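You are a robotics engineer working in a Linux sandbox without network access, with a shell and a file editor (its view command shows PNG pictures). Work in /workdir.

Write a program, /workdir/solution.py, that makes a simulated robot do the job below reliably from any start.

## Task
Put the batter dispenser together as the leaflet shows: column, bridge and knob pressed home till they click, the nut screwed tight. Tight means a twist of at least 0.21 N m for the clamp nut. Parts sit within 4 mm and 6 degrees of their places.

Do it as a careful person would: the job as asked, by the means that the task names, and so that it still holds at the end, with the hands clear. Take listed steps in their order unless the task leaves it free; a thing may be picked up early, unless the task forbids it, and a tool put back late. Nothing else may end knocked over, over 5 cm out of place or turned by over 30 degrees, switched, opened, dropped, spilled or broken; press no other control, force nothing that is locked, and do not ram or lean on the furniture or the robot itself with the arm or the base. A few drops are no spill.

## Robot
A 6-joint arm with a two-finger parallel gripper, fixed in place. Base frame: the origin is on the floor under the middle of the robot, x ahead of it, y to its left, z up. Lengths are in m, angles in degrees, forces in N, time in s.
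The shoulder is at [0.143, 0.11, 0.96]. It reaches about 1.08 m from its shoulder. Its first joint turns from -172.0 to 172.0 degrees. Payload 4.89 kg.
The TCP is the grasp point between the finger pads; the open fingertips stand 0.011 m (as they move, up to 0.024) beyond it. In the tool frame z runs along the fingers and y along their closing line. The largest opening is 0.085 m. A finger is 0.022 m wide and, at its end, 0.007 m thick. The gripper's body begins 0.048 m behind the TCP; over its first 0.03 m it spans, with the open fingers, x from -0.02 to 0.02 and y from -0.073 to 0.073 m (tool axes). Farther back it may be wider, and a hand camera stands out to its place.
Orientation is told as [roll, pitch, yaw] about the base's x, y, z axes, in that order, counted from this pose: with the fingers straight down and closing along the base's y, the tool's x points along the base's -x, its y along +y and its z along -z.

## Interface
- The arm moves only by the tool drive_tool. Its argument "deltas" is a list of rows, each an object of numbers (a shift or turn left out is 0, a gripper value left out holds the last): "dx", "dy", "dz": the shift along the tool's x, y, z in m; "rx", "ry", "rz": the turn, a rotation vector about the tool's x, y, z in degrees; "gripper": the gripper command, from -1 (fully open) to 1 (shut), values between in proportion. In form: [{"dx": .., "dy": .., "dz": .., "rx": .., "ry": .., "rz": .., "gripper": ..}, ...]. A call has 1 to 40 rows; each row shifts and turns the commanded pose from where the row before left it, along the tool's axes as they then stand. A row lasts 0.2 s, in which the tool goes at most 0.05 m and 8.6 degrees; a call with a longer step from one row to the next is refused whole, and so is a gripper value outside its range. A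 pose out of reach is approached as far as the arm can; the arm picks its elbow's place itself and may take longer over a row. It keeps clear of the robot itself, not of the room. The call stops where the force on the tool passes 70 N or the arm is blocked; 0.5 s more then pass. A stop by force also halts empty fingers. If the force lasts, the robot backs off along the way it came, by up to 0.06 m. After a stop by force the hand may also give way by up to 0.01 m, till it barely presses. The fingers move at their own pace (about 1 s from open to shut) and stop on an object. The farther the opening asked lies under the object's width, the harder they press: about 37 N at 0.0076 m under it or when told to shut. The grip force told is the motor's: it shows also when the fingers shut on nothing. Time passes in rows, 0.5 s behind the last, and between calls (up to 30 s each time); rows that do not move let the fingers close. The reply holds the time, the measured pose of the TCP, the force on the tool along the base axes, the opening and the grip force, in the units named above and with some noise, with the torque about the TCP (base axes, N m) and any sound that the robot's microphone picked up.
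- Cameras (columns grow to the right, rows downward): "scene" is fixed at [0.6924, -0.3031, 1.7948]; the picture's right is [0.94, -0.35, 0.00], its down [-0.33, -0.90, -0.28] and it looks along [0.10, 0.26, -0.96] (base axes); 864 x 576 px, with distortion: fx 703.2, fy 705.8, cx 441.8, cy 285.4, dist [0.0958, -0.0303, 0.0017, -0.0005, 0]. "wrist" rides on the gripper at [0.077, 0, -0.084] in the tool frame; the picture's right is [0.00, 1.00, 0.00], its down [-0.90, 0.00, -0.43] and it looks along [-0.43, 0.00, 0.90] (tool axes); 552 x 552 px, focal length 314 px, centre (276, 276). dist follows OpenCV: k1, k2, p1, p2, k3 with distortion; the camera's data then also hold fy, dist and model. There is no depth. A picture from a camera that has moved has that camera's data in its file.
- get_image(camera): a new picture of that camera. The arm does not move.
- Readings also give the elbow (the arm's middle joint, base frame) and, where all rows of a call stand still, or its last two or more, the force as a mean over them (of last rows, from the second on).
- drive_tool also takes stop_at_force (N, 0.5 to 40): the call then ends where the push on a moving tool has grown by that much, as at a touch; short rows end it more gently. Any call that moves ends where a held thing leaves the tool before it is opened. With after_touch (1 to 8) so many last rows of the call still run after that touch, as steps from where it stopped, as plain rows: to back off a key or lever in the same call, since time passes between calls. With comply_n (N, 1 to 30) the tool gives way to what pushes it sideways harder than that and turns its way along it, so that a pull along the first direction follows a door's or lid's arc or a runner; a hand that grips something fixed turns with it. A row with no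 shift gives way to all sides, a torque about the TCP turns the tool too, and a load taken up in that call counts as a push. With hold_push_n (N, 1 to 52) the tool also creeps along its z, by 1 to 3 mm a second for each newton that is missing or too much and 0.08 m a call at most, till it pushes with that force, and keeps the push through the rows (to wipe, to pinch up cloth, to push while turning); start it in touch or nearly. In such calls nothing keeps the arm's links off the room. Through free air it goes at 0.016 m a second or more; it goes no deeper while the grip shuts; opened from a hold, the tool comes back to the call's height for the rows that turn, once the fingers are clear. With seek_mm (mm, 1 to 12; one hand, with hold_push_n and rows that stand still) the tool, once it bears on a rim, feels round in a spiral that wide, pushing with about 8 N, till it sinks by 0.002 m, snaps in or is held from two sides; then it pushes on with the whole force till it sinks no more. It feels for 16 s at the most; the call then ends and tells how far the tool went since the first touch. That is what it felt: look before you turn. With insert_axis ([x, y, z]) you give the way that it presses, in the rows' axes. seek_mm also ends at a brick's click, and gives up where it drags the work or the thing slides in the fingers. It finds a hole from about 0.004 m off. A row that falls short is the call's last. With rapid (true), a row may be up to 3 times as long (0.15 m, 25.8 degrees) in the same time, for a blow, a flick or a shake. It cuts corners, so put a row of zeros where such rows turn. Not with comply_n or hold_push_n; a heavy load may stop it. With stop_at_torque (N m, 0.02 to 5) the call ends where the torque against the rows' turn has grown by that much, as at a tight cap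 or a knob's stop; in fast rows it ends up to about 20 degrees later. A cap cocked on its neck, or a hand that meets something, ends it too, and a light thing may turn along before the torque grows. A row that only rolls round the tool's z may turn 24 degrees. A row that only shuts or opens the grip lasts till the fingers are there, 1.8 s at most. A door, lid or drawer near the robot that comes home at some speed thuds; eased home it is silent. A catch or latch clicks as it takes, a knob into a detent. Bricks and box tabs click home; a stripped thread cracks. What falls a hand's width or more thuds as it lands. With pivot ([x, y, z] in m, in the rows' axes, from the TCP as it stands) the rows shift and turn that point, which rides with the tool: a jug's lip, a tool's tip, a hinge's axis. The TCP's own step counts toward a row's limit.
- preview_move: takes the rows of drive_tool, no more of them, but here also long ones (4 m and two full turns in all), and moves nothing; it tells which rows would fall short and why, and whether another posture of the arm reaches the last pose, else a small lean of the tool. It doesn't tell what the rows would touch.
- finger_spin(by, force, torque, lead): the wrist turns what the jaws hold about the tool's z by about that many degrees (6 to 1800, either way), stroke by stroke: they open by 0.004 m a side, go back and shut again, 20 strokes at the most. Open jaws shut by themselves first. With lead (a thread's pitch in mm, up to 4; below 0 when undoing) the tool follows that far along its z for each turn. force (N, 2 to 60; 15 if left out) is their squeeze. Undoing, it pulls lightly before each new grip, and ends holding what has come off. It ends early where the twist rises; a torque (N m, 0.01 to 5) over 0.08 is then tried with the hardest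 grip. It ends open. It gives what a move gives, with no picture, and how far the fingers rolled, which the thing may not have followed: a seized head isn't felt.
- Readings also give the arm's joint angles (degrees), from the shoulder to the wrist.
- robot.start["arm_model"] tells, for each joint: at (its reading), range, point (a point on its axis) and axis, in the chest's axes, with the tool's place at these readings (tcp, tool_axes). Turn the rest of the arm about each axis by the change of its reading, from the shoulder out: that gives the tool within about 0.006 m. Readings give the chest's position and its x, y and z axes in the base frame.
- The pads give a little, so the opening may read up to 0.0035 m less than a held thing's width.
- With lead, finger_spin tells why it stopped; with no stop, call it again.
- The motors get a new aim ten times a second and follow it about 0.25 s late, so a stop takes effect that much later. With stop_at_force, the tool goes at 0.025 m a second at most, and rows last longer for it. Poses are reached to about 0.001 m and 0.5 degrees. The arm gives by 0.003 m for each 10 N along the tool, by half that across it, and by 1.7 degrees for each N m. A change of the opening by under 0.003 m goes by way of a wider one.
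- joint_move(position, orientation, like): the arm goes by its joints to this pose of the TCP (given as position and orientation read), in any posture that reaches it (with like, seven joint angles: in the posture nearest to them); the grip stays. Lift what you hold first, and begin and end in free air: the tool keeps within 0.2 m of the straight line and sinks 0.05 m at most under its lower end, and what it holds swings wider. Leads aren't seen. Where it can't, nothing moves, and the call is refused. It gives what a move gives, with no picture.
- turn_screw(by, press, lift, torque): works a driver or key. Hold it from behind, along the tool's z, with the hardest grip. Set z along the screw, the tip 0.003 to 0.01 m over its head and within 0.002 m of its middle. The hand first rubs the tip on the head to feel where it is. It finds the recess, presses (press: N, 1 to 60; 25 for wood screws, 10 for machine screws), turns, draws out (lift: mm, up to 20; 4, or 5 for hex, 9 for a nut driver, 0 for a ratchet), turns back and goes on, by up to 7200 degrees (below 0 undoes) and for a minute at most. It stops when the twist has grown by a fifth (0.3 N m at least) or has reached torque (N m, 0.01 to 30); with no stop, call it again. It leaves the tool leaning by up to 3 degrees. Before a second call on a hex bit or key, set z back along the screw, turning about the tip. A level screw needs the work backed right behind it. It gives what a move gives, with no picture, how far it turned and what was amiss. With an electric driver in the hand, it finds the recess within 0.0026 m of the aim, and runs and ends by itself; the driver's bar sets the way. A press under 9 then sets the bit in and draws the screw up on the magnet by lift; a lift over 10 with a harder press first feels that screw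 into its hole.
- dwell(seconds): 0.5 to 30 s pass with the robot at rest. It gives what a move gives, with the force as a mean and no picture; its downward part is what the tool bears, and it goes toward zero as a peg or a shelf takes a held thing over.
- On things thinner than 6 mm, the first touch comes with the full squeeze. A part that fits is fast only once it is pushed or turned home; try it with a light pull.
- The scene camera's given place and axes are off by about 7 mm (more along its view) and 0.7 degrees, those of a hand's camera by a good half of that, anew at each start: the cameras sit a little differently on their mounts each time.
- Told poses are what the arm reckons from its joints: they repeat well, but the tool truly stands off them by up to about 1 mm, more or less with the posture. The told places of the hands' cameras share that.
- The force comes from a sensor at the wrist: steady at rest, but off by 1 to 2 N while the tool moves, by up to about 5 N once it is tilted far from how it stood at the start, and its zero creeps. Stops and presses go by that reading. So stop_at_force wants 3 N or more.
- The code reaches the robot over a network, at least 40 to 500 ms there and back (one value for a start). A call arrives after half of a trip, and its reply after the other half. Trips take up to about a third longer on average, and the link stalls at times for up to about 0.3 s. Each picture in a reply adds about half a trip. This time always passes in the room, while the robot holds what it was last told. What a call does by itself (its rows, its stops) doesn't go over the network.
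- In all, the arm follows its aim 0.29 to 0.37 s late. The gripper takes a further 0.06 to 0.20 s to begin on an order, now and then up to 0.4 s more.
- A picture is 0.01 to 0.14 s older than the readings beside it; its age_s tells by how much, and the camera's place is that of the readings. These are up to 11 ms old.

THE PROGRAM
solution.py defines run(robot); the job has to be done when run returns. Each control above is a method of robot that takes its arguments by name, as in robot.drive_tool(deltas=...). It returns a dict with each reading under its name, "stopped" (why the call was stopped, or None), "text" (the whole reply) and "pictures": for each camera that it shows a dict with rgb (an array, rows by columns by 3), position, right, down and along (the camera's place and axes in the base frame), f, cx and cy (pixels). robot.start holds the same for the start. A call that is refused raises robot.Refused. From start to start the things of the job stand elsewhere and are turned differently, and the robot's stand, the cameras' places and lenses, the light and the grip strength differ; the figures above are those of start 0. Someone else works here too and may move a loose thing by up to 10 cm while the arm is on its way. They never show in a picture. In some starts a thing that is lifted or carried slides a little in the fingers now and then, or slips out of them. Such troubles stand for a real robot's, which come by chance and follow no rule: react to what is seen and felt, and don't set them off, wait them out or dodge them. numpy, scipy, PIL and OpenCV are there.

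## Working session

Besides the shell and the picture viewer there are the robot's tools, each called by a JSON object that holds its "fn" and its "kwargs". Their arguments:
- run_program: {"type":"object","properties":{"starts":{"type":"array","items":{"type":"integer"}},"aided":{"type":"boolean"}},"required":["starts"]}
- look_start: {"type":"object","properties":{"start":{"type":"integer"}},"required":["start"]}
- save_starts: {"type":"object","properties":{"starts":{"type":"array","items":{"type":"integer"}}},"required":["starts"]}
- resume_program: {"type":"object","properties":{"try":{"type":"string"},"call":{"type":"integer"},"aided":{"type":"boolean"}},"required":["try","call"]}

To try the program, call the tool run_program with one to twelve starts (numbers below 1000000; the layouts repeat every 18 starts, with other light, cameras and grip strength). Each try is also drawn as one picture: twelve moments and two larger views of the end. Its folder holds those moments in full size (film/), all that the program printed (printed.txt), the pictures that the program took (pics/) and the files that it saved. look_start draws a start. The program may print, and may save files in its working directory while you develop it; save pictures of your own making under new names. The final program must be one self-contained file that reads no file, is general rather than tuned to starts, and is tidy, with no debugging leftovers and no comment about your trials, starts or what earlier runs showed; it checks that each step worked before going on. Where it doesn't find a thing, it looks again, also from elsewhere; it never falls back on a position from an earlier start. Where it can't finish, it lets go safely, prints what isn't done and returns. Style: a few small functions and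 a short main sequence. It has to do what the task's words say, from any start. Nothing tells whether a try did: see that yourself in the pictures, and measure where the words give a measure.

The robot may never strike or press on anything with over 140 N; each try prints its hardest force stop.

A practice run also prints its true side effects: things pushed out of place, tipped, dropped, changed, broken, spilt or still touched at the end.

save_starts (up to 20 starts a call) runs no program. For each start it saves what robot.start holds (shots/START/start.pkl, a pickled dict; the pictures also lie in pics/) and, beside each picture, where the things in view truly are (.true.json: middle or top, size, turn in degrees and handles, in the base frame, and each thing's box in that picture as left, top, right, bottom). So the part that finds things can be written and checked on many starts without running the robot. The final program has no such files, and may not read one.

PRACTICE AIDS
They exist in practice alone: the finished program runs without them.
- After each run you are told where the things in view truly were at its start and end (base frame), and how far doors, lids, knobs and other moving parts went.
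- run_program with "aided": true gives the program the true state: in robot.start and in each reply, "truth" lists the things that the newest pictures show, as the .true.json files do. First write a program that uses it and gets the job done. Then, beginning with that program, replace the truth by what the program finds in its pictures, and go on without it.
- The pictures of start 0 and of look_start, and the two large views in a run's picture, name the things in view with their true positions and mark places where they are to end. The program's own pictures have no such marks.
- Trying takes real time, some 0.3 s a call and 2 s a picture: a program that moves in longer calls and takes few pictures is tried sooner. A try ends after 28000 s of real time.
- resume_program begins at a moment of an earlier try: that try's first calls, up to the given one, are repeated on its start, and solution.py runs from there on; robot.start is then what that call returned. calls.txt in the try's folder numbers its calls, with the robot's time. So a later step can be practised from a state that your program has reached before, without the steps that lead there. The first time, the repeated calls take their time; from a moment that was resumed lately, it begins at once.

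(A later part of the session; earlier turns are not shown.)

```bash
cd /workdir && cat dev/src/g_job.py dev/src/d_arm.py
```

```text
# ---------------------------------------------------------------- taking and placing

# The highlights on these parts shift too much for one picture to tell how they sit in the fingers.
GLINTING = ("pan", "grate", "spring")


def approach(arm, name):
    """Bring the open hand before the part and see that it is still there. Gives what plan() gives."""
    for last in (False, True):
        tool, spare = plan(arm, name)
        arm.grip(PARTS[name].width + SLACK)
        if still_there(arm, name, arm.look(arm.places[name] @ tool @ pose(z=-BACK))) or last:
            return tool, spare
        locate(arm, name)


def pick(arm, name):
    """Grip the part and lift it. Gives the spare place to take it to, if it can't go straight to its seat."""
    tool, spare = approach(arm, name)
    goal = arm.places[name] @ tool
    for back, step in ((BACK - 8, 4), (8, 5), (0, 2)):
        if arm.move(goal @ pose(z=-back), step, stop_at_force=5):
            raise Trouble(f"the fingers met something on their way to the {name}")
    x, _, z, _, pitch, _ = numbers(inv(arm.tool) @ goal)
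    arm.grip(0)
    dev_note("grip", name, arm.opening, arm.reply["grip_force"], numbers(inv(goal) @ arm.tool), 'lean', tilt(goal @ DOWN), 'spare' * (spare is not None))  # DEV
    if abs(arm.opening - PARTS[name].width) > 3:
        raise Trouble(f"the fingers missed the {name}")
    arm.held, arm.in_hand = name, pose(x, 0, z, ry=pitch) @ inv(tool)
    if arm.move(pose(z=LIFT) @ arm.tool, 6):
        raise Trouble(f"the {name} didn't come up")
    return spare


def check_grip(arm, view):
    """See how the held part sits in the fingers. Tells whether it has slid there."""
    dev_held(arm, view)  # DEV
    if arm.held in GLINTING:
        return False
    shape, others, expected = SHAPES[arm.held], arm.things(), arm.tool @ arm.in_hand
    pads = arm.tool @ pose(z=fingertip(arm.opening) - 8)
    shifts = grid(np.arange(-3, 3.1), [0]) @ pads[:3, :3].T + grid([0], [0], np.arange(-28, 9))[:, None]
    pitched = [pads @ pose(ry=pitch) @ inv(pads) @ expected for pitch in np.arange(-45, 46, 1.5)]
    slides = np.vstack([spread(frame, frame[:3, 3] + shifts.reshape(-1, 3)) for frame in pitched])
    slid = slides[np.nansum(view.agreement(slides, view.visible(shape, expected, others)[::2]), axis=1).argmax()]
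    settled = fit(shape, expected, [view], others, (0.2, 0.4, 0.4, 0.4, 1, 2 if arm.held == "hopper" else 0.2), (6, 4, 3, 2), pads)[0]
    slid = fit(shape, slid, [view], others, (0.7, 0.5, 0.7, 0.3, 1, 0.3), pivot=pads)[0]
    frames = [expected, settled, slid]
    scores = [support(shape, frame, [view], others) for frame in frames]
    frame = frames[np.argmax(np.subtract(scores, (0, 0, 0.05 if arm.held == "arm" else 0.16)))]
    dev_slid(arm, frame, pads, scores)  # DEV
    arm.in_hand = inv(arm.tool) @ frame
    return max(apart(expected, frame)) > 5


def lower(arm, seat, entry, play):
    """Lower the held part onto its seat, feeling for the way in where it bears on a rim. Tells whether it got there."""
    def down():
        return arm.clicks > clicks and arm.held in CLICKING or (arm.tool @ arm.in_hand - seat)[2, 3] < play

    clicks = arm.clicks
    for height, step in ((entry + HOVER - 6, 3), (entry + 4, 4), (-4, 2)):
        if arm.move(pose(z=height) @ seat @ inv(arm.in_hand), step, stop_at_force=4):
            break
    dev_touch(arm, "touch", seat)  # DEV
    for _ in range(2):
        if not down() or arm.held in CLICKING and arm.clicks <= clicks:
            arm.move(pose(z=(seat - arm.tool @ arm.in_hand)[2, 3] - 6) @ arm.tool, 1.5, stop_at_force=9)
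            dev_touch(arm, "push", seat)  # DEV
        if down():
            return True
        arm.send([{}] * 5, hold_push_n=10, seek_mm=4, insert_axis=(-arm.tool[2, :3]).tolist())
        dev_touch(arm, "seek", seat)  # DEV
    return down()


def let_go(arm, width, frame=None):
    """Open the fingers and draw back. A held part is left in the given frame."""
    if arm.held:
        arm.upset.discard(arm.held)
        arm.places[arm.held], arm.held = frame, None
    arm.grip(width + SLACK)
    arm.move(drawn_in(arm.tool @ pose(z=-BACK)), 8, rest=2)


def set_down(arm, spare=None):
    """Put the held part by: at the given spare place, or at any other that can be reached."""
    for frame in [spare] * 2 * (spare is not None) + list(spare_places(arm, arm.held)) * 2:
        frame = within_reach(arm, alike(arm.held, frame), HOLDER + HOVER - 8)
        if frame is not None and not check_grip(arm, arm.look(drawn_in(pose(z=HOLDER + HOVER) @ frame @ inv(arm.in_hand)))):
            lower(arm, frame, HOLDER, 4 if arm.held == "rod" else 30)
            return let_go(arm, PARTS[arm.held].width, frame)
    raise Failure(f"there is no place to set the {arm.held} down")


def place(arm, name):
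    """Put the held part on its seat and let go."""
    part = PARTS[name]
    for _ in range(4):
        if (seat := within_reach(arm, seats(arm, name), part.entry + HOVER - 8)) is None:
            break
        view = arm.look(drawn_in(pose(z=part.entry + HOVER) @ seat @ inv(arm.in_hand)))
        if check_grip(arm, view):
            continue
        if not any(still_there(arm, other, view) for other in (part.guide, *arm.built)):
            if find_stand(arm):
                continue
            arm.travel(view.tool)
        if lower(arm, seat, part.entry, part.play):
            dev_bottom(arm)  # DEV
            return let_go(arm, part.width, seat)
        arm.move(pose(z=part.entry + HOVER + (seat - arm.tool @ arm.in_hand)[2, 3]) @ arm.tool, 4)
        break
    raise Trouble(f"the {name} doesn't go onto its seat")


def sits(arm, name):
    """Whether the part was last seen on its seat."""
    frame = arm.places[name]
    seat = min(seats(arm, name), key=lambda seat: apart(seat, frame)[1])
    shift = middle(name, frame) - middle(name, seat)
    turn = apart(seat, frame)[1] if PARTS[name].symmetry > 15 else tilt(frame)
    dev_note("sits", name, shift, float(turn))  # DEV
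    return norm(shift[:2]) < 4.5 and -5 < shift[2] < 2.5 and turn < PARTS[name].skew


def review(arm, guide):
    """See just where the guiding part stands; put it on again if it has come off."""
    if not confirm(arm, guide, inspect(arm, guide)) and find_stand(arm):
        confirm(arm, guide, inspect(arm, guide))
    if guide == arm.built[-1] != "base" and not sits(arm, guide):
        install(arm, arm.built.pop())


def attempt(arm, name):
    """Take the part to its seat, or to a spare place on the way there. Tells whether it sits on its seat."""
    review(arm, PARTS[name].guide)
    locate(arm, name)
    if not sits(arm, name):
        if (spare := pick(arm, name)) is not None:
            set_down(arm, spare)
            return False
        place(arm, name)
        locate(arm, name)
    return sits(arm, name)


def install(arm, name):
    """Bring a part to its seat, from wherever it lies or has fallen."""
    troubled = False
    for _ in range(9):
        try:
            if arm.held:
                set_down(arm)
            elif troubled:
                let_go(arm, PARTS[name].width)
                survey(arm, [name])
            troubled = False
            if attempt(arm, name):
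                arm.upset.discard(name)
                return arm.built.append(name)
        except Trouble as trouble:
            print(f"Trying again: {trouble}.")
            dev_note("TROUBLE", trouble)  # DEV
            troubled = True
    raise Failure(f"the {name} can't be brought to its seat")


# ---------------------------------------------------------------- screwing and pressing

SNUG, TIGHT, AIM = 0.12, 0.22, 0.28
STROKE = 112


def stroke(arm, nut):
    """The poses of the tool for one stroke round the nut, as upright as the arm's reach allows."""
    width, others = PARTS["nut"].width, arm.things("nut")
    grips = sorted(ROUND, key=lambda grip: abs(posture(nut @ grip @ DOWN).roll))
    for lean, grip, side in product(LEANS, grips, (1, -1)):
        tool = grasp(grip, width, (5.5, 18), side * lean)
        frames = [nut @ pose(rz=turn) @ tool for turn in np.linspace(STROKE / 2, -STROKE / 2, 16)]
        if all(room(frame, width, 8, [(SHAPES["nut"], nut)], others) > 0 for frame in frames[::-3]):
            return frames
    raise Failure("the arm can't turn the nut")


def turn_back(arm, frames):
    arm.grip(PARTS["nut"].width + 8)
    arm.follow(frames[min(range(len(frames)), key=lambda i: apart(frames[i], arm.tool)[1])::-1])


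def twist(arm, nut, by):
    """Turn the hand clockwise about the nut's axis. Gives the torque about that axis."""
    arm.follow([nut @ pose(rz=-by) @ inv(nut) @ arm.tool])
    return arm.reply["moment"][2] + np.cross((arm.tool - nut)[:3, 3] / 1000, arm.reply["wrist_force"])[2]


def tighten(arm, nut, frames):
    """Turn the nut on in small steps with the hardest grip, till the torque aimed at is reached or the fingers have
    slipped round more than one of its flats. Gives the highest torque."""
    free, torques = np.mean([twist(arm, nut, 0) for _ in range(4)]), [0]
    arm.grip(0)
    while len(torques) < 22 and torques[-1] < AIM:
        torques.append(twist(arm, nut, 2.5) - free)
    dev_nut(arm, torques)  # DEV
    turn_back(arm, frames)
    return max(torques)


def screw(arm):
    """Run the nut down stroke by stroke and tighten it; where the fingers slip first, quick strokes take it farther."""
    width, nut = PARTS["nut"].width, arm.places["base"] @ NUT_SEAT
    nut[:2, 3] = arm.places["nut"][:2, 3]
    frames, torque = stroke(arm, nut), 0
    dev_note("stroke lean", tilt(frames[0] @ DOWN))  # DEV
    arm.grip(width + 8)
    arm.travel(frames[0] @ pose(z=-40))
    arm.move(frames[0], 4, stop_at_force=5)
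    for count in range(28):
        arm.grip(width - 4.5)
        seated = "torque" in str(arm.follow(frames[1:], stop_at_torque=0.1)) or count > 21
        dev_touch(arm, f"turned {count}", nut)  # DEV
        turn_back(arm, frames)
        if seated and (torque := tighten(arm, nut, frames)) > SNUG:
            break
    for quick, enough in ((0, AIM), (2, AIM), (2, TIGHT), (2, TIGHT)):
        if torque < enough:
            for _ in range(quick):
                arm.grip(0)
                arm.follow(frames[3::3], rapid=True)
                dev_touch(arm, "quick", nut)  # DEV
                turn_back(arm, frames)
            torque = max(torque, tighten(arm, nut, frames))
    let_go(arm, width)
    arm.places["nut"] = nut
    dev_note("SCREWED", count, dev_yaw(arm))  # DEV
    print(f"The nut took {torque:.2f} N m." if torque >= TIGHT else f"Not done: the nut took only {torque:.2f} N m.")


def press(arm, name):
    """Press on the top of a part with the shut fingertips, to make it click home."""
    spot = arm.places[name] @ {"column": pose(z=170), "bridge": pose(-30, 0, 19), "knob": pose(z=30)}[name]
    arm.grip(0)
    for lean, grip in product(LEANS, sorted(ROUND, key=lambda grip: abs(posture(spot @ grip @ DOWN).roll))):
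        tool = spot @ grip @ pose(ry=lean) @ DOWN @ pose(x=11 if lean else 0, z=-fingertip(0))
        if room(pose(z=4) @ tool, 0, 12, [], arm.things()) > 5:
            arm.travel(pose(z=15) @ tool)
            arm.move(pose(z=-7) @ tool, 1, stop_at_force=12)
            dev_touch(arm, "press " + name, spot)  # DEV
            arm.move(pose(z=15) @ tool, 2)
            return let_go(arm, -SLACK)


def press_home(arm):
    """Press on the parts that click till as many have been heard to click home as are in place."""
    names = [name for name in CLICKING if name in arm.built]
    for name in names * 2 + names[:1]:
        if arm.clicks < len(names):
            press(arm, name)


def stand_clear(arm):
    """Put down what is still held and take the hand away."""
    with suppress(Failure):
        if arm.held:
            set_down(arm)
    with suppress(Failure):
        if arm.held:
            arm.move(pose(z=-350) @ arm.tool, 4, stop_at_force=4)
            let_go(arm, PARTS[arm.held].width, arm.tool @ arm.in_hand)
        arm.travel(drawn_in(pose(z=60) @ arm.tool @ pose(z=-60)))


def run(robot):
    arm = Arm(robot)
    try:
        find_parts(arm)
        for name in PARTS:
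            install(arm, name)
            if name == "nut":
                screw(arm)
            press_home(arm)
        if arm.clicks < len(CLICKING):
            raise Failure("the column, the bridge and the knob weren't all heard to click home")
    except (Failure, robot.Refused) as failure:
        print(f"Not done: {failure}. Still loose: {', '.join(name for name in PARTS if name not in arm.built) or 'nothing'}.")
        dev_failure(arm)  # DEV
    stand_clear(arm)


# ---------------------------------------------------------------- moving

SHOULDER = np.array([60, 0, 960])
UPPER_ARM, FOREARM, WRIST_ASIDE, WRIST_BACK, TOOL_LENGTH, LINK_RADIUS = 425, 392, 134, 100, 242, 46
STRETCH, ROLL = 806, 166
DOWN = pose(ry=180)
Posture = namedtuple("Posture", "stretch bearing roll links")


class Failure(Exception):
    """The job can't be finished."""


class Trouble(Failure):
    """A step did not go as it should; it may be tried again."""


def posture(tool):
    """How the arm stands for a pose of the tool: shoulder to wrist, first and last joint, and points along its links."""
    axis = tool[:3, 2]
    wrist = tool[:3, 3] - TOOL_LENGTH * axis - SHOULDER
    bearing = np.arctan2(wrist[1], wrist[0]) - np.arcsin(min(1, WRIST_ASIDE / norm(wrist[:2])))
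    side = np.array([-np.sin(bearing), np.cos(bearing), 0])
    knuckle = wrist + WRIST_BACK * unit(np.cross(side, axis))
    end = knuckle - WRIST_ASIDE * side
    along = min(UPPER_ARM, (UPPER_ARM ** 2 - FOREARM ** 2 + end @ end) / (2 * norm(end)))
    elbow = along * unit(end) + np.sqrt(UPPER_ARM ** 2 - along ** 2) * np.cross(unit(end), side)
    joints = [wrist + 100 * axis, wrist - 20 * axis, wrist, knuckle, knuckle + 20 * side, end - 20 * side, end, elbow]
    links = SHOULDER + np.vstack([np.linspace(a, b, int(norm(b - a) / 25) + 2) for a, b in pairwise(joints)])
    return Posture(norm(end), np.degrees(bearing), np.degrees(np.arctan2(*side @ tool[:3, :2])), links)


def clearance(tool, points, things, limit=30):
    """The gap between the things and the arm with the given points on its tool; far below 0 if it can't get there."""
    stands = posture(tool)
    if stands.stretch > STRETCH + 1 or abs(stands.roll) > ROLL + 6:
        return -100
    return min(distances(things, put(tool, points), limit).min(),
               distances(things, stands.links, limit + LINK_RADIUS).min() - LINK_RADIUS)


def drawn_in(tool):
    """The pose, moved toward the robot as far as is needed to reach it."""
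    while (excess := posture(tool).stretch - STRETCH) > 0.5:
        tool = pose(*unit(SHOULDER[:2] - tool[:2, 3]) * excess) @ tool
    return tool


def coordinates(tool):
    """Position, tilt and turn of the tool, counted so that the last joint stays in range between any two poses."""
    stands = posture(tool)
    _, _, z, w = Rotation.from_matrix((tool @ DOWN)[:3, :3]).as_quat()
    about = stands.bearing - stands.roll
    turn = about + (2 * np.degrees(np.arctan2(z, w)) - about + 180) % 360 - 180
    return np.r_[numbers(tool @ DOWN @ pose(rz=-turn))[:5], turn]


def leg(start, goal, step):
    """The poses along a straight way, one for each row."""
    a, b = coordinates(start), coordinates(goal)
    count = int(max(norm((b - a)[:3]) / step, (norm((b - a)[3:5]) + abs(b - a)[5]) / 7.5)) + 1
    return [pose(*c[:5]) @ pose(rz=c[5]) @ DOWN for c in np.linspace(a, b, count + 1)[1:]]


def route(start, goal, points, things):
    """The lowest way up, across and down that keeps clear of the things."""
    options = []
    at_start, at_goal = (min(clearance(end, points, things), 6) for end in (start, goal))
    for inward, height in product((0, 90), np.arange(min(start[2, 3], goal[2, 3]), 1300, 30)):
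        corners = [drawn_in(pose(*unit(SHOULDER[:2] - end[:2, 3]) * inward, max(0, height - end[2, 3])) @ end) for end in (start, goal)]
        legs = [[drawn_in(f) for f in leg(a, b, 30)] for a, b in pairwise([start, *corners, goal])]
        up, across, down = (min(clearance(f, points, things) for f in frames) for frames in legs)
        gap = min(30 + 4 * (up - at_start), across, 30 + 4 * (down - at_goal))
        options.append((gap - len(options) / 10, [f for frames in legs for f in frames + frames[-1:]]))
        if gap >= 28:
            break
    gap, frames = max(options, key=lambda option: option[0])
    if gap < 6:
        raise Trouble("there is no clear way")
    return frames


class Arm:
    """The robot, with what it knows of the things around it: their places, which are built on, which may have fallen
    over, the spots that a close look showed to be empty, and how the held part sits in the fingers."""

    def __init__(self, robot):
        self.robot = robot
        self.places = {}
        self.built = ["base"]
        self.upset, self.empty = set(), []
        self.held, self.in_hand = None, None
        self.clicks = self.knocks = 0
        self.read(robot.start)
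        self.mount = inv(self.tool) @ told_place(robot.start["pictures"]["wrist"])

    def read(self, reply):
        self.reply = reply
        self.tool = pose(*np.multiply(reply["position"], 1000))
        self.tool[:3, :3] = Rotation.from_euler("xyz", reply["orientation"], degrees=True).as_matrix() @ DOWN[:3, :3]
        self.opening = round(1000 * reply["opening"])
        heard = str(reply.get("heard", ""))
        self.clicks += heard.count("snap") - heard.count("pop")
        dev_reply(self)  # DEV

    def things(self, *left_out):
        return [(SHAPES[name], frame) for name, frame in self.places.items() if name not in (self.held, *left_out)]

    def send(self, rows, **options):
        """Run the rows; tells why they were stopped, if they were."""
        for first in range(0, len(rows), 40):
            self.read(self.robot.drive_tool(deltas=rows[first:first + 40], **options))
            if self.held and (self.opening < PARTS[self.held].width - 3.5 or "left the tool" in str(self.reply["stopped"])):
                name, self.held = self.held, None
                self.places[name] = self.tool @ self.in_hand
                self.upset.add(name)
                raise Trouble(f"the {name} slipped out of the fingers")
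            if self.reply["stopped"]:
                break
        return self.reply["stopped"]

    def follow(self, frames, rest=0, **options):
        steps = [numbers(inv(a) @ b) / (1000, 1000, 1000, 1, 1, 1) for a, b in pairwise([self.tool, *frames])]
        rows = [dict(zip(("dx", "dy", "dz", "rx", "ry", "rz"), step.tolist())) for step in steps]
        return self.send(rows + [{}] * rest, **options)

    def move(self, goal, step=12, rest=0, **options):
        return self.follow(leg(self.tool, goal, step), rest, **options)

    def travel(self, goal):
        points = skin(hand(self.opening))
        if self.held:
            points = np.vstack([points, put(self.in_hand, skin(SHAPES[self.held]))])
        if self.follow(route(self.tool, goal, points, self.things()), rest=2):
            self.knocks += 1
            raise (Trouble if self.knocks < 2 else Failure)("the arm was stopped on its way")

    def grip(self, opening):
        self.send([{"gripper": 1 - 2 * min(opening, 85) / 85}])

    def look(self, tool=None):
        if tool is not None:
            self.travel(tool)
        return View(self.robot.get_image(camera="wrist")["pictures"]["wrist"], self.tool, self.mount, self.opening)

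    def look_at(self, point, distance, turns=(0,), lean=0):
        """Point the fingers at the spot, leaning by at least so much, and take a picture at each turn of the last joint."""
        outward = pose(*point, rz=np.degrees(np.arctan2(*(point - SHOULDER)[1::-1])))
        for farther, more in product((0, 50, 100, 150), range(0, 56, 5)):
            tools = [outward @ pose(ry=-lean - more) @ pose(z=distance + farther, rz=turn) @ DOWN for turn in turns]
            if all(clearance(tool, skin(hand(self.opening)), self.things()) >= 28 for tool in tools):
                backward = apart(self.tool, tools[-1])[1] < apart(self.tool, tools[0])[1]
                return [self.look(tool) for tool in (tools[::-1] if backward else tools)]
        raise Trouble("there is no place to look from")
```

```bash
cd /workdir && cat dev/src/b_parts.py dev/src/c_vision.py 
```

```text
# ---------------------------------------------------------------- the parts, each with its foot at z = 0

SHAPES = {
    # The bench comes with the leaflets at its back, other work on its left and the two walls.
    "bench": Shape(Block(3000, 2000, -40, 0), Block(3000, 200, 0, 280, y=480), Block(700, 250, 0, 45, -665, 255),
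                   Block(200, 2000, 0, 2000, 532), Block(3000, 200, 0, 2000, y=680)),
    "base": Shape(Block(190, 110, 0, 20), Block(40, 40, 20, 42, -65),
                  hollows=[Block(20.6, 20.6, 6, 42, -65), Block(82, 58, 14, 20, 30)]),
    "board": Shape(Block(480, 160, 0, 8), Block(36, 36, 8, 28, -214, 40), Block(32, 32, 8, 30, -156, 40),
                   Block(7.5, 55, 8, 18, -195, -43.5), Block(7.5, 55, 8, 18, -135, -43.5),
                   Block(7, 50, 8, 18, -10, -44), Block(7, 50, 8, 18, 30, -44), Cone(10, 10, 8, 22, 100, -47),
                   hollows=[Block(22, 22, 8, 28, -214, 40), Cone(14, 14, 8, 30, -156, 40)]),
    "pan": Shape(Block(79, 55, 0, 18), hollows=[Block(75.4, 51, 1, 18)]),
    "grate": Shape(Block(71, 4, 0, 26, 0, -22), Block(71, 4, 0, 26, 0, 22), Block(71, 48, 22, 26),
                   hollows=[Block(4.4, 39, 21, 26, x) for x in np.linspace(-29.4, 29.4, 8)]),
    "column": Shape(Block(20, 20, 0, 130), Block(14, 14, 130, 153), Cone(8, 8, 153, 170)),
    "arm": Shape(Block(147, 60, 0, 12), Block(32, 32, 12, 24, -53.5),
                 hollows=[Cone(50.5, 50.5, 0, 12, 41.5), Block(15, 15, 0, 24, -53.5)]),
    "nut": Shape(Cone(19, 19, 0, 4.5), Cone(27.6, 26.6, 4.5, 16), hollows=[Cone(8.4, 8.4, 0, 16)]),
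    "hopper": Shape(Cone(48, 48, 0, 22), Cone(56, 90, 22, 65), Cone(90, 90, 65, 107),
                    Block(30, 11, 87, 93, 59), Cone(12, 12, 45, 90, 71),
                    hollows=[Cone(16, 16, 0, 24), Cone(50, 84, 24, 65), Cone(84, 84, 65, 107)]),
    "rod": Shape(Cone(12, 12, 0, 138), Cone(12, 9, 138, 140), Cone(24, 24, 18, 22), Cone(22, 22, 55, 58)),
    "spring": Shape(Cone(18.4, 18.4, 0, 36), hollows=[Cone(14, 14, 0, 36)]),
    "bridge": Shape(Block(98, 26, 8, 19), Block(6, 20, 0, 8, -37), Block(6, 20, 0, 8, 37),
                    hollows=[Cone(13.5, 13.5, 8, 17), Cone(13.5, 17, 17, 19)]),
    "knob": Shape(Cone(23, 23, 0, 8), Cone(23, 30, 8, 13), Cone(30, 30, 13, 25), Cone(30, 19, 25, 29), Cone(19, 6, 29, 30)),
}
BOWL, HANDLE = Shape(*SHAPES["hopper"].solids[:3]), Shape(*SHAPES["hopper"].solids[3:])

# seat: its place in the base's frame; guide: the part that it goes into or over; entry: how far it has to come down
# there; play: how far over its seat it may be let go; symmetry: the turn that leaves it as it was; skew: how far it may
# sit turned; width, band: the size and the heights of what the fingers take hold of; grips: where they may do so,
# closing along y; home: its own place on the draining board, if it has one.
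Part = namedtuple("Part", "seat guide entry play symmetry skew width band grips home")
ACROSS = [pose(rz=turn) for turn in (0, 180)]
SQUARE = [pose(rz=turn) for turn in range(0, 360, 90)]
ROUND = [pose(rz=turn) for turn in range(0, 360, 15)]
RIM = [pose(rz=turn) @ pose(y=43.5) @ side for turn in range(-45, 226, 15) for side in ACROSS]
PARTS = {
    "pan": Part(pose(30, 0, 14), "base", 6, 2, 180, 2.3, 56, (8, 18), ACROSS, pose(-70, 40, 8)),
    "grate": Part(pose(30, 0, 18), "pan", 14, 5, 180, 4.5, 48, (16.5, 26), ACROSS, pose(40, 40, 8)),
    "column": Part(pose(-65, 0, 6), "base", 36, 4, 90, 8, 20, (104, 130), SQUARE + [pose(z=-44) @ g for g in SQUARE], pose(-214, 40, 8)),
    "arm": Part(pose(-11.5, 0, 136), "column", 40, 5, 360, 3.5, 32, (14, 24), [pose(-53.5) @ g for g in ACROSS], None),
    "nut": Part(pose(-65, 0, 167.8), "column", 8, 3.5, 15, 5, 28, (3.5, 16), ROUND, None),
    "hopper": Part(pose(30, 0, 126), "arm", 50, 12, 360, 2.3, 5, (81, 107), RIM, pose(155, 33, 8)),
    "rod": Part(pose(30, 0, 132), "hopper", 101, 10, 15, 5, 12, (104, 140), ROUND + [pose(z=-42) @ g for g in ROUND], pose(-156, 40, 12)),
    "spring": Part(pose(30, 0, 193), "rod", 79, 25, 15, 15, 19, (14, 36), ROUND, None),
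    "bridge": Part(pose(30, 0, 225), "rod", 39, 4, 180, 3.5, 26, (9, 19), ACROSS, pose(10, -44, 10)),
    "knob": Part(pose(30, 0, 260), "rod", 12, 4, 15, 15, 30, (9, 25), ROUND, None),
}
CLICKING = ("column", "bridge", "knob")
NUT_SEAT = pose(-65, 0, 160)

# Where a guiding part meets the next one, and how a part may lie after a fall.
MOUTHS = {"pan": (0, 0, 18), "column": (0, 0, 160), "arm": (41.5, 0, 12), "hopper": (0, 0, 24), "rod": (0, 0, 140)}
SIDE, OVER = pose(ry=90), pose(ry=180)
FALLEN = {"pan": [OVER], "grate": [OVER], "column": [SIDE], "nut": [SIDE, OVER], "rod": [pose(ry=93)], "spring": [SIDE],
          "bridge": [OVER], "knob": [SIDE, OVER]}


def fingertip(opening):
    """How far the fingertips stand beyond the TCP."""
    return min(24.6, np.sqrt(57.15 ** 2 - (opening / 2 - 5) ** 2) - 32.1)


def fingers(opening):
    """The blocks of the fingers and their links, in the tool's frame."""
    tip, inner = fingertip(opening), opening / 2
    return [Block(38, 138, -104, -48)] + [block for side in (-1, 1) for block in (
        Block(22, 7, tip - 38, tip, y=side * (inner + 3.5)),
        Block(16, 13, tip - 42, tip - 5, y=side * (inner + 6.5)),
        Block(36, 31, -50, tip - 42, y=side * (inner + 15.5)),
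        Block(16, 24, -50, -34, y=side * min(inner + 40, 60)))]


@lru_cache(maxsize=None)
def hand(opening):
    """The whole gripper with its camera, in the tool's frame."""
    return Shape(Block(24, 36, -120, -83, -43), Block(58, 26, -122, -84, 67), Cone(76, 76, -170, -102), *fingers(opening))


@lru_cache(maxsize=None)
def skin(shape):
    """Points spread over the surface of a shape."""
    grids = [np.meshgrid(*(np.linspace(c - h, c + h, int(h / 3.5) + 2) for c, h in zip(solid.centre, solid.half)))
             for solid in shape.solids]
    points = np.vstack([np.reshape(grid, (3, -1)).T for grid in grids] + [shape.creases[:, :3]])
    return points[abs(shape.distance(points)) < 1]


# ---------------------------------------------------------------- seeing

GREY, RED, MINT = ((-0.2, -0.25), (0.2, 0.25)), ((0.22, -0.3), (3, 0.5)), ((-2, -0.4), (-0.1, 0.3))
TINTS = {"base": MINT, "arm": RED, "knob": RED}
RAY = np.r_[np.arange(1, 60, 2.0), np.arange(62, 260, 4.0)]


def told_place(picture):
    frame = pose(*np.multiply(picture["position"], 1000))
    frame[:3, :3] = Rotation.from_matrix(np.c_[picture["right"], picture["down"], picture["along"]]).as_matrix()
    return frame


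class View:
    """One picture. The hand camera's place is reckoned from the tool's, so that eye and fingers share their errors."""

    def __init__(self, picture, tool=None, mount=None, opening=None):
        self.tool, self.opening = tool, opening
        self.frame = told_place(picture) if tool is None else tool @ mount
        self.lens = np.array([[picture["f"], 0, picture["cx"]], [0, picture.get("fy", picture["f"]), picture["cy"]], [0, 0, 1]])
        rgb = cv2.undistort(picture["rgb"], self.lens, np.asarray(picture["dist"])) if "dist" in picture else picture["rgb"]
        self.image = cv2.GaussianBlur(rgb.astype(np.float32), (0, 0), 0.7)
        hues = np.log((self.image[..., ::2] + 5) / (self.image[..., 1:2] + 5))
        self.hues = hues - np.median(hues[self.image[..., 1] > self.image[..., 1].mean()], axis=0)
        across, down = (cv2.Sobel(self.image, -1, *order, scale=1 / 8) for order in ((1, 0), (0, 1)))
        slope = across + 1j * down
        strength = (abs(slope) ** 2).sum(axis=2)
        self.grain = np.sqrt(np.median(strength))
        # Squaring doubles the angle, so that an edge counts alike whichever of its sides is the brighter.
        self.field = ((slope ** 2).sum(axis=2) / (strength + (3 * self.grain + 2) ** 2)).astype(np.complex64)
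        self.shift(pose())

    def shift(self, correction):
        """Correct the camera's place, and mark the pixels that the fingers leave clear."""
        self.frame = self.frame @ correction
        clear = np.pad(np.ones(np.subtract(self.field.shape, 8), np.uint8), 4)
        for block in fingers(self.opening) if self.tool is not None else ():
            pixels = self.project(self.tool, block.corners())
            cv2.fillConvexPoly(clear, cv2.convexHull(np.c_[pixels.real, pixels.imag].astype(np.int32)), 0)
        self.clear = cv2.erode(clear, np.ones((5, 5))) > 0

    def without(self, things):
        """This view, less the edges that the things account for."""
        clear = self.clear.astype(np.uint8)
        for shape, frame in things:
            edges = self.visible(shape, frame, [])
            ends = np.stack([self.project(frame, edges[:, :3] + side * edges[:, 3:]) for side in (-1, 1)], axis=1)
            cv2.polylines(clear, np.rint(np.stack([ends.real, ends.imag], axis=2)).astype(np.int32), False, 0, 3)
        view = copy(self)
        view.clear = clear > 0
        return view

    def project(self, frames, points):
        """The pixels (column + 1j * row) at which the points of one or many frames show."""
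        matrix = (self.lens @ inv(self.frame)[:3] @ frames).astype(points.dtype)
        seen = matrix[..., :3] @ points.T + matrix[..., 3:]
        return (seen[..., 0, :] + 1j * seen[..., 1, :]) / np.maximum(seen[..., 2, :], 1)

    def normals(self, frames, edges):
        """The pixels of edge samples, and the directions across the edges there."""
        pixels = self.project(frames, edges[:, :3])
        along = self.project(frames, edges[:, :3] + edges[:, 3:]) - pixels
        return pixels, 1j * along / (abs(along) + 1e-6)

    def index(self, pixels):
        """The rows and columns of the pixels; those outside the picture fall on its border."""
        rows, columns = self.field.shape
        return np.clip(pixels.imag + 0.5, 0, rows - 1).astype(int), np.clip(pixels.real + 0.5, 0, columns - 1).astype(int)

    def tinted(self, points, tint):
        """Which of the points show with red and blue, each against green, within the tint's bounds."""
        at = self.index(self.project(np.eye(4), points))
        return self.clear[at] & ((self.hues[at] > tint[0]) & (self.hues[at] < tint[1])).all(axis=1)

    def visible(self, shape, frame, others, anywhere=False):
        """The samples of a shape's edges that this picture can show; or, anywhere, all that face the camera."""
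        edges = shape.outline(put(inv(frame), self.frame[:3, 3]))
        edges = edges[self.clear[self.index(self.project(frame, edges[:, :3]))] | anywhere]
        points = put(frame, edges[:, :3])
        sight = self.frame[:3, 3] - points
        reach = np.minimum(RAY, norm(sight, axis=1, keepdims=True) - 35)
        rays = points[:, None] + reach[..., None] * unit(sight)[:, None]
        depth = distances([(shape, frame), *others], rays.reshape(-1, 3), 0)
        return edges[depth.reshape(len(edges), len(RAY)).min(axis=1) > -0.12]

    def agreement(self, frames, edges):
        """For each frame and sample, how well an edge in the picture runs along it: 1 at best, nan if it doesn't show."""
        pixels, across = self.normals(frames, edges.astype(np.float32))
        at = self.index(pixels)
        return np.where(self.clear[at], (self.field[at] * across.conj() ** 2).real, np.nan)

    def snap(self, frame, edges, reach):
        """For each sample, the offset to the likeliest edge in the picture within reach; nan where there is none."""
        pixels, across = self.normals(frame, edges)
        steps = np.arange(-reach - 1, reach + 1.1, 0.5)
        profile = 0
        for aside in (-1.2j, 0, 1.2j):
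            grid = (pixels[:, None] + (steps + aside) * across[:, None]).astype(np.complex64)
            profile = profile + cv2.remap(self.image, grid.real, grid.imag, cv2.INTER_CUBIC, borderMode=cv2.BORDER_REPLICATE) / 3
        slope = norm(profile[:, 2:] - profile[:, :-2], axis=2)
        left, middle, right = slope[:, :-2], slope[:, 1:-1], slope[:, 2:]
        peak = (middle >= left) & (middle > right) & (middle > 2.5 * self.grain + 1)
        offsets = steps[2:-2] + 0.25 * (left - right) / np.minimum(left - 2 * middle + right, -1e-6)
        best = (peak * np.sqrt(middle) * np.exp(-0.7 * (steps[2:-2] / reach) ** 2)).argmax(axis=1)
        return np.where(peak.any(axis=1), offsets[np.arange(len(best)), best], np.nan)


def fit(shape, frame, views, others, slack, reaches=(4, 3, 2), pivot=None, mount_slack=(0,) * 6):
    """Move a shape till its edges lie on those in the pictures. slack tells how far it may be off in each of the six
    numbers about the pivot, mount_slack the same for the camera on its mount. Gives its frame and the camera's shift."""
    pivot = frame if pivot is None else pivot
    placed = inv(pivot) @ frame
    sizes = np.r_[slack, mount_slack].astype(float)
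    free = np.diag(sizes)[:, sizes > 0]
    state = np.zeros(free.shape[1])

    def seen_by(view, values):
        change = free @ values
        return view.frame @ inv(view.frame @ pose(*change[6:])) @ pivot @ pose(*change[:6]) @ placed

    def misfit(values):
        return np.concatenate([((view.project(seen_by(view, values), points) - pixels) * across.conj()).real
                               for view, points, pixels, across in marks] + [0.7 * values])

    samples = [(view, view.visible(shape, frame, others)) for view in views]
    for reach in reaches:
        marks = []
        for view, edges in (pair for pair in samples if len(pair[1])):
            pixels, across = view.normals(seen_by(view, state), edges)
            offsets = view.snap(seen_by(view, state), edges, reach)
            found = np.isfinite(offsets)
            marks.append((view, edges[found, :3], (pixels + offsets * across)[found], across[found]))
        for _ in range(4):
            error = misfit(state)
            weight = 1 / (1 + (error * 5 / reach) ** 2)
            weight[-len(state):] = 1
            slopes = np.array([(misfit(state + 1e-3 * step) - error) / 1e-3 for step in np.eye(len(state))])
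            state = state - np.linalg.solve(slopes * weight @ slopes.T, slopes @ (weight * error))
    change = free @ state
    return pivot @ pose(*change[:6]) @ placed, pose(*change[6:])


def support(shape, frame, views, others):
    """The share of a shape's visible edges that the pictures bear out."""
    hits = total = 0
    for view in views:
        edges = view.visible(shape, frame, others)
        if len(edges):
            hits += np.count_nonzero((abs(view.snap(frame, edges, 1.5)) < 1.2) & (view.agreement(frame, edges) > 0.1))
            total += len(edges)
    return hits / (total + 10)


def likeliest(shape, frames, views, others):
    """Of many frames that lie near each other, the one that agrees best with the pictures, after its score."""
    middles = (frames @ np.r_[shape.middle, 1])[:, :3]
    typical = frames[norm(middles - middles.mean(axis=0), axis=1).argmin()]
    showing = [view for view in views if view.clear[view.index(view.project(pose(), middles))].any()] or views[:1]
    samples = [(view, view.visible(shape, typical, others, anywhere=True)) for view in showing]
    for every in (5, 1):
        marks = np.hstack([view.agreement(frames, edges[::every]) for view, edges in samples])
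        scores = np.nansum(marks, axis=1) / (np.isfinite(marks).sum(axis=1) + 40 / every)
        frames = frames[np.argsort(-scores)[:len(frames) // 15 + 30]]
    return scores.max(), frames[0]


def spread(frame, spots):
    """Copies of a frame, moved to each of the spots."""
    frames = np.tile(frame, (len(spots), 1, 1))
    frames[:, :3, 3] = spots
    return frames


def grid(xs, ys, zs=(0,)):
    return np.stack(np.meshgrid(xs, ys, zs), axis=-1).reshape(-1, 3).astype(float)


def sweep(name, rests, spots, views):
    """The likeliest frames of a thing that lies in one of the given ways on one of the spots, best first."""
    spots = spots[np.any([view.tinted(spots + (0, 0, 12), TINTS.get(name, GREY)) for view in views], axis=0)]
    tiles = np.floor(spots[:, :2] / 70) @ (1, 1000)
    found = [likeliest(SHAPES[name], spread(rest, spots[tiles == tile] + rest[:3, 3]), views, [])
             for tile in np.unique(tiles) for rest in rests]
    return [frame for _, frame in sorted(found, key=lambda pair: -pair[0])]
```

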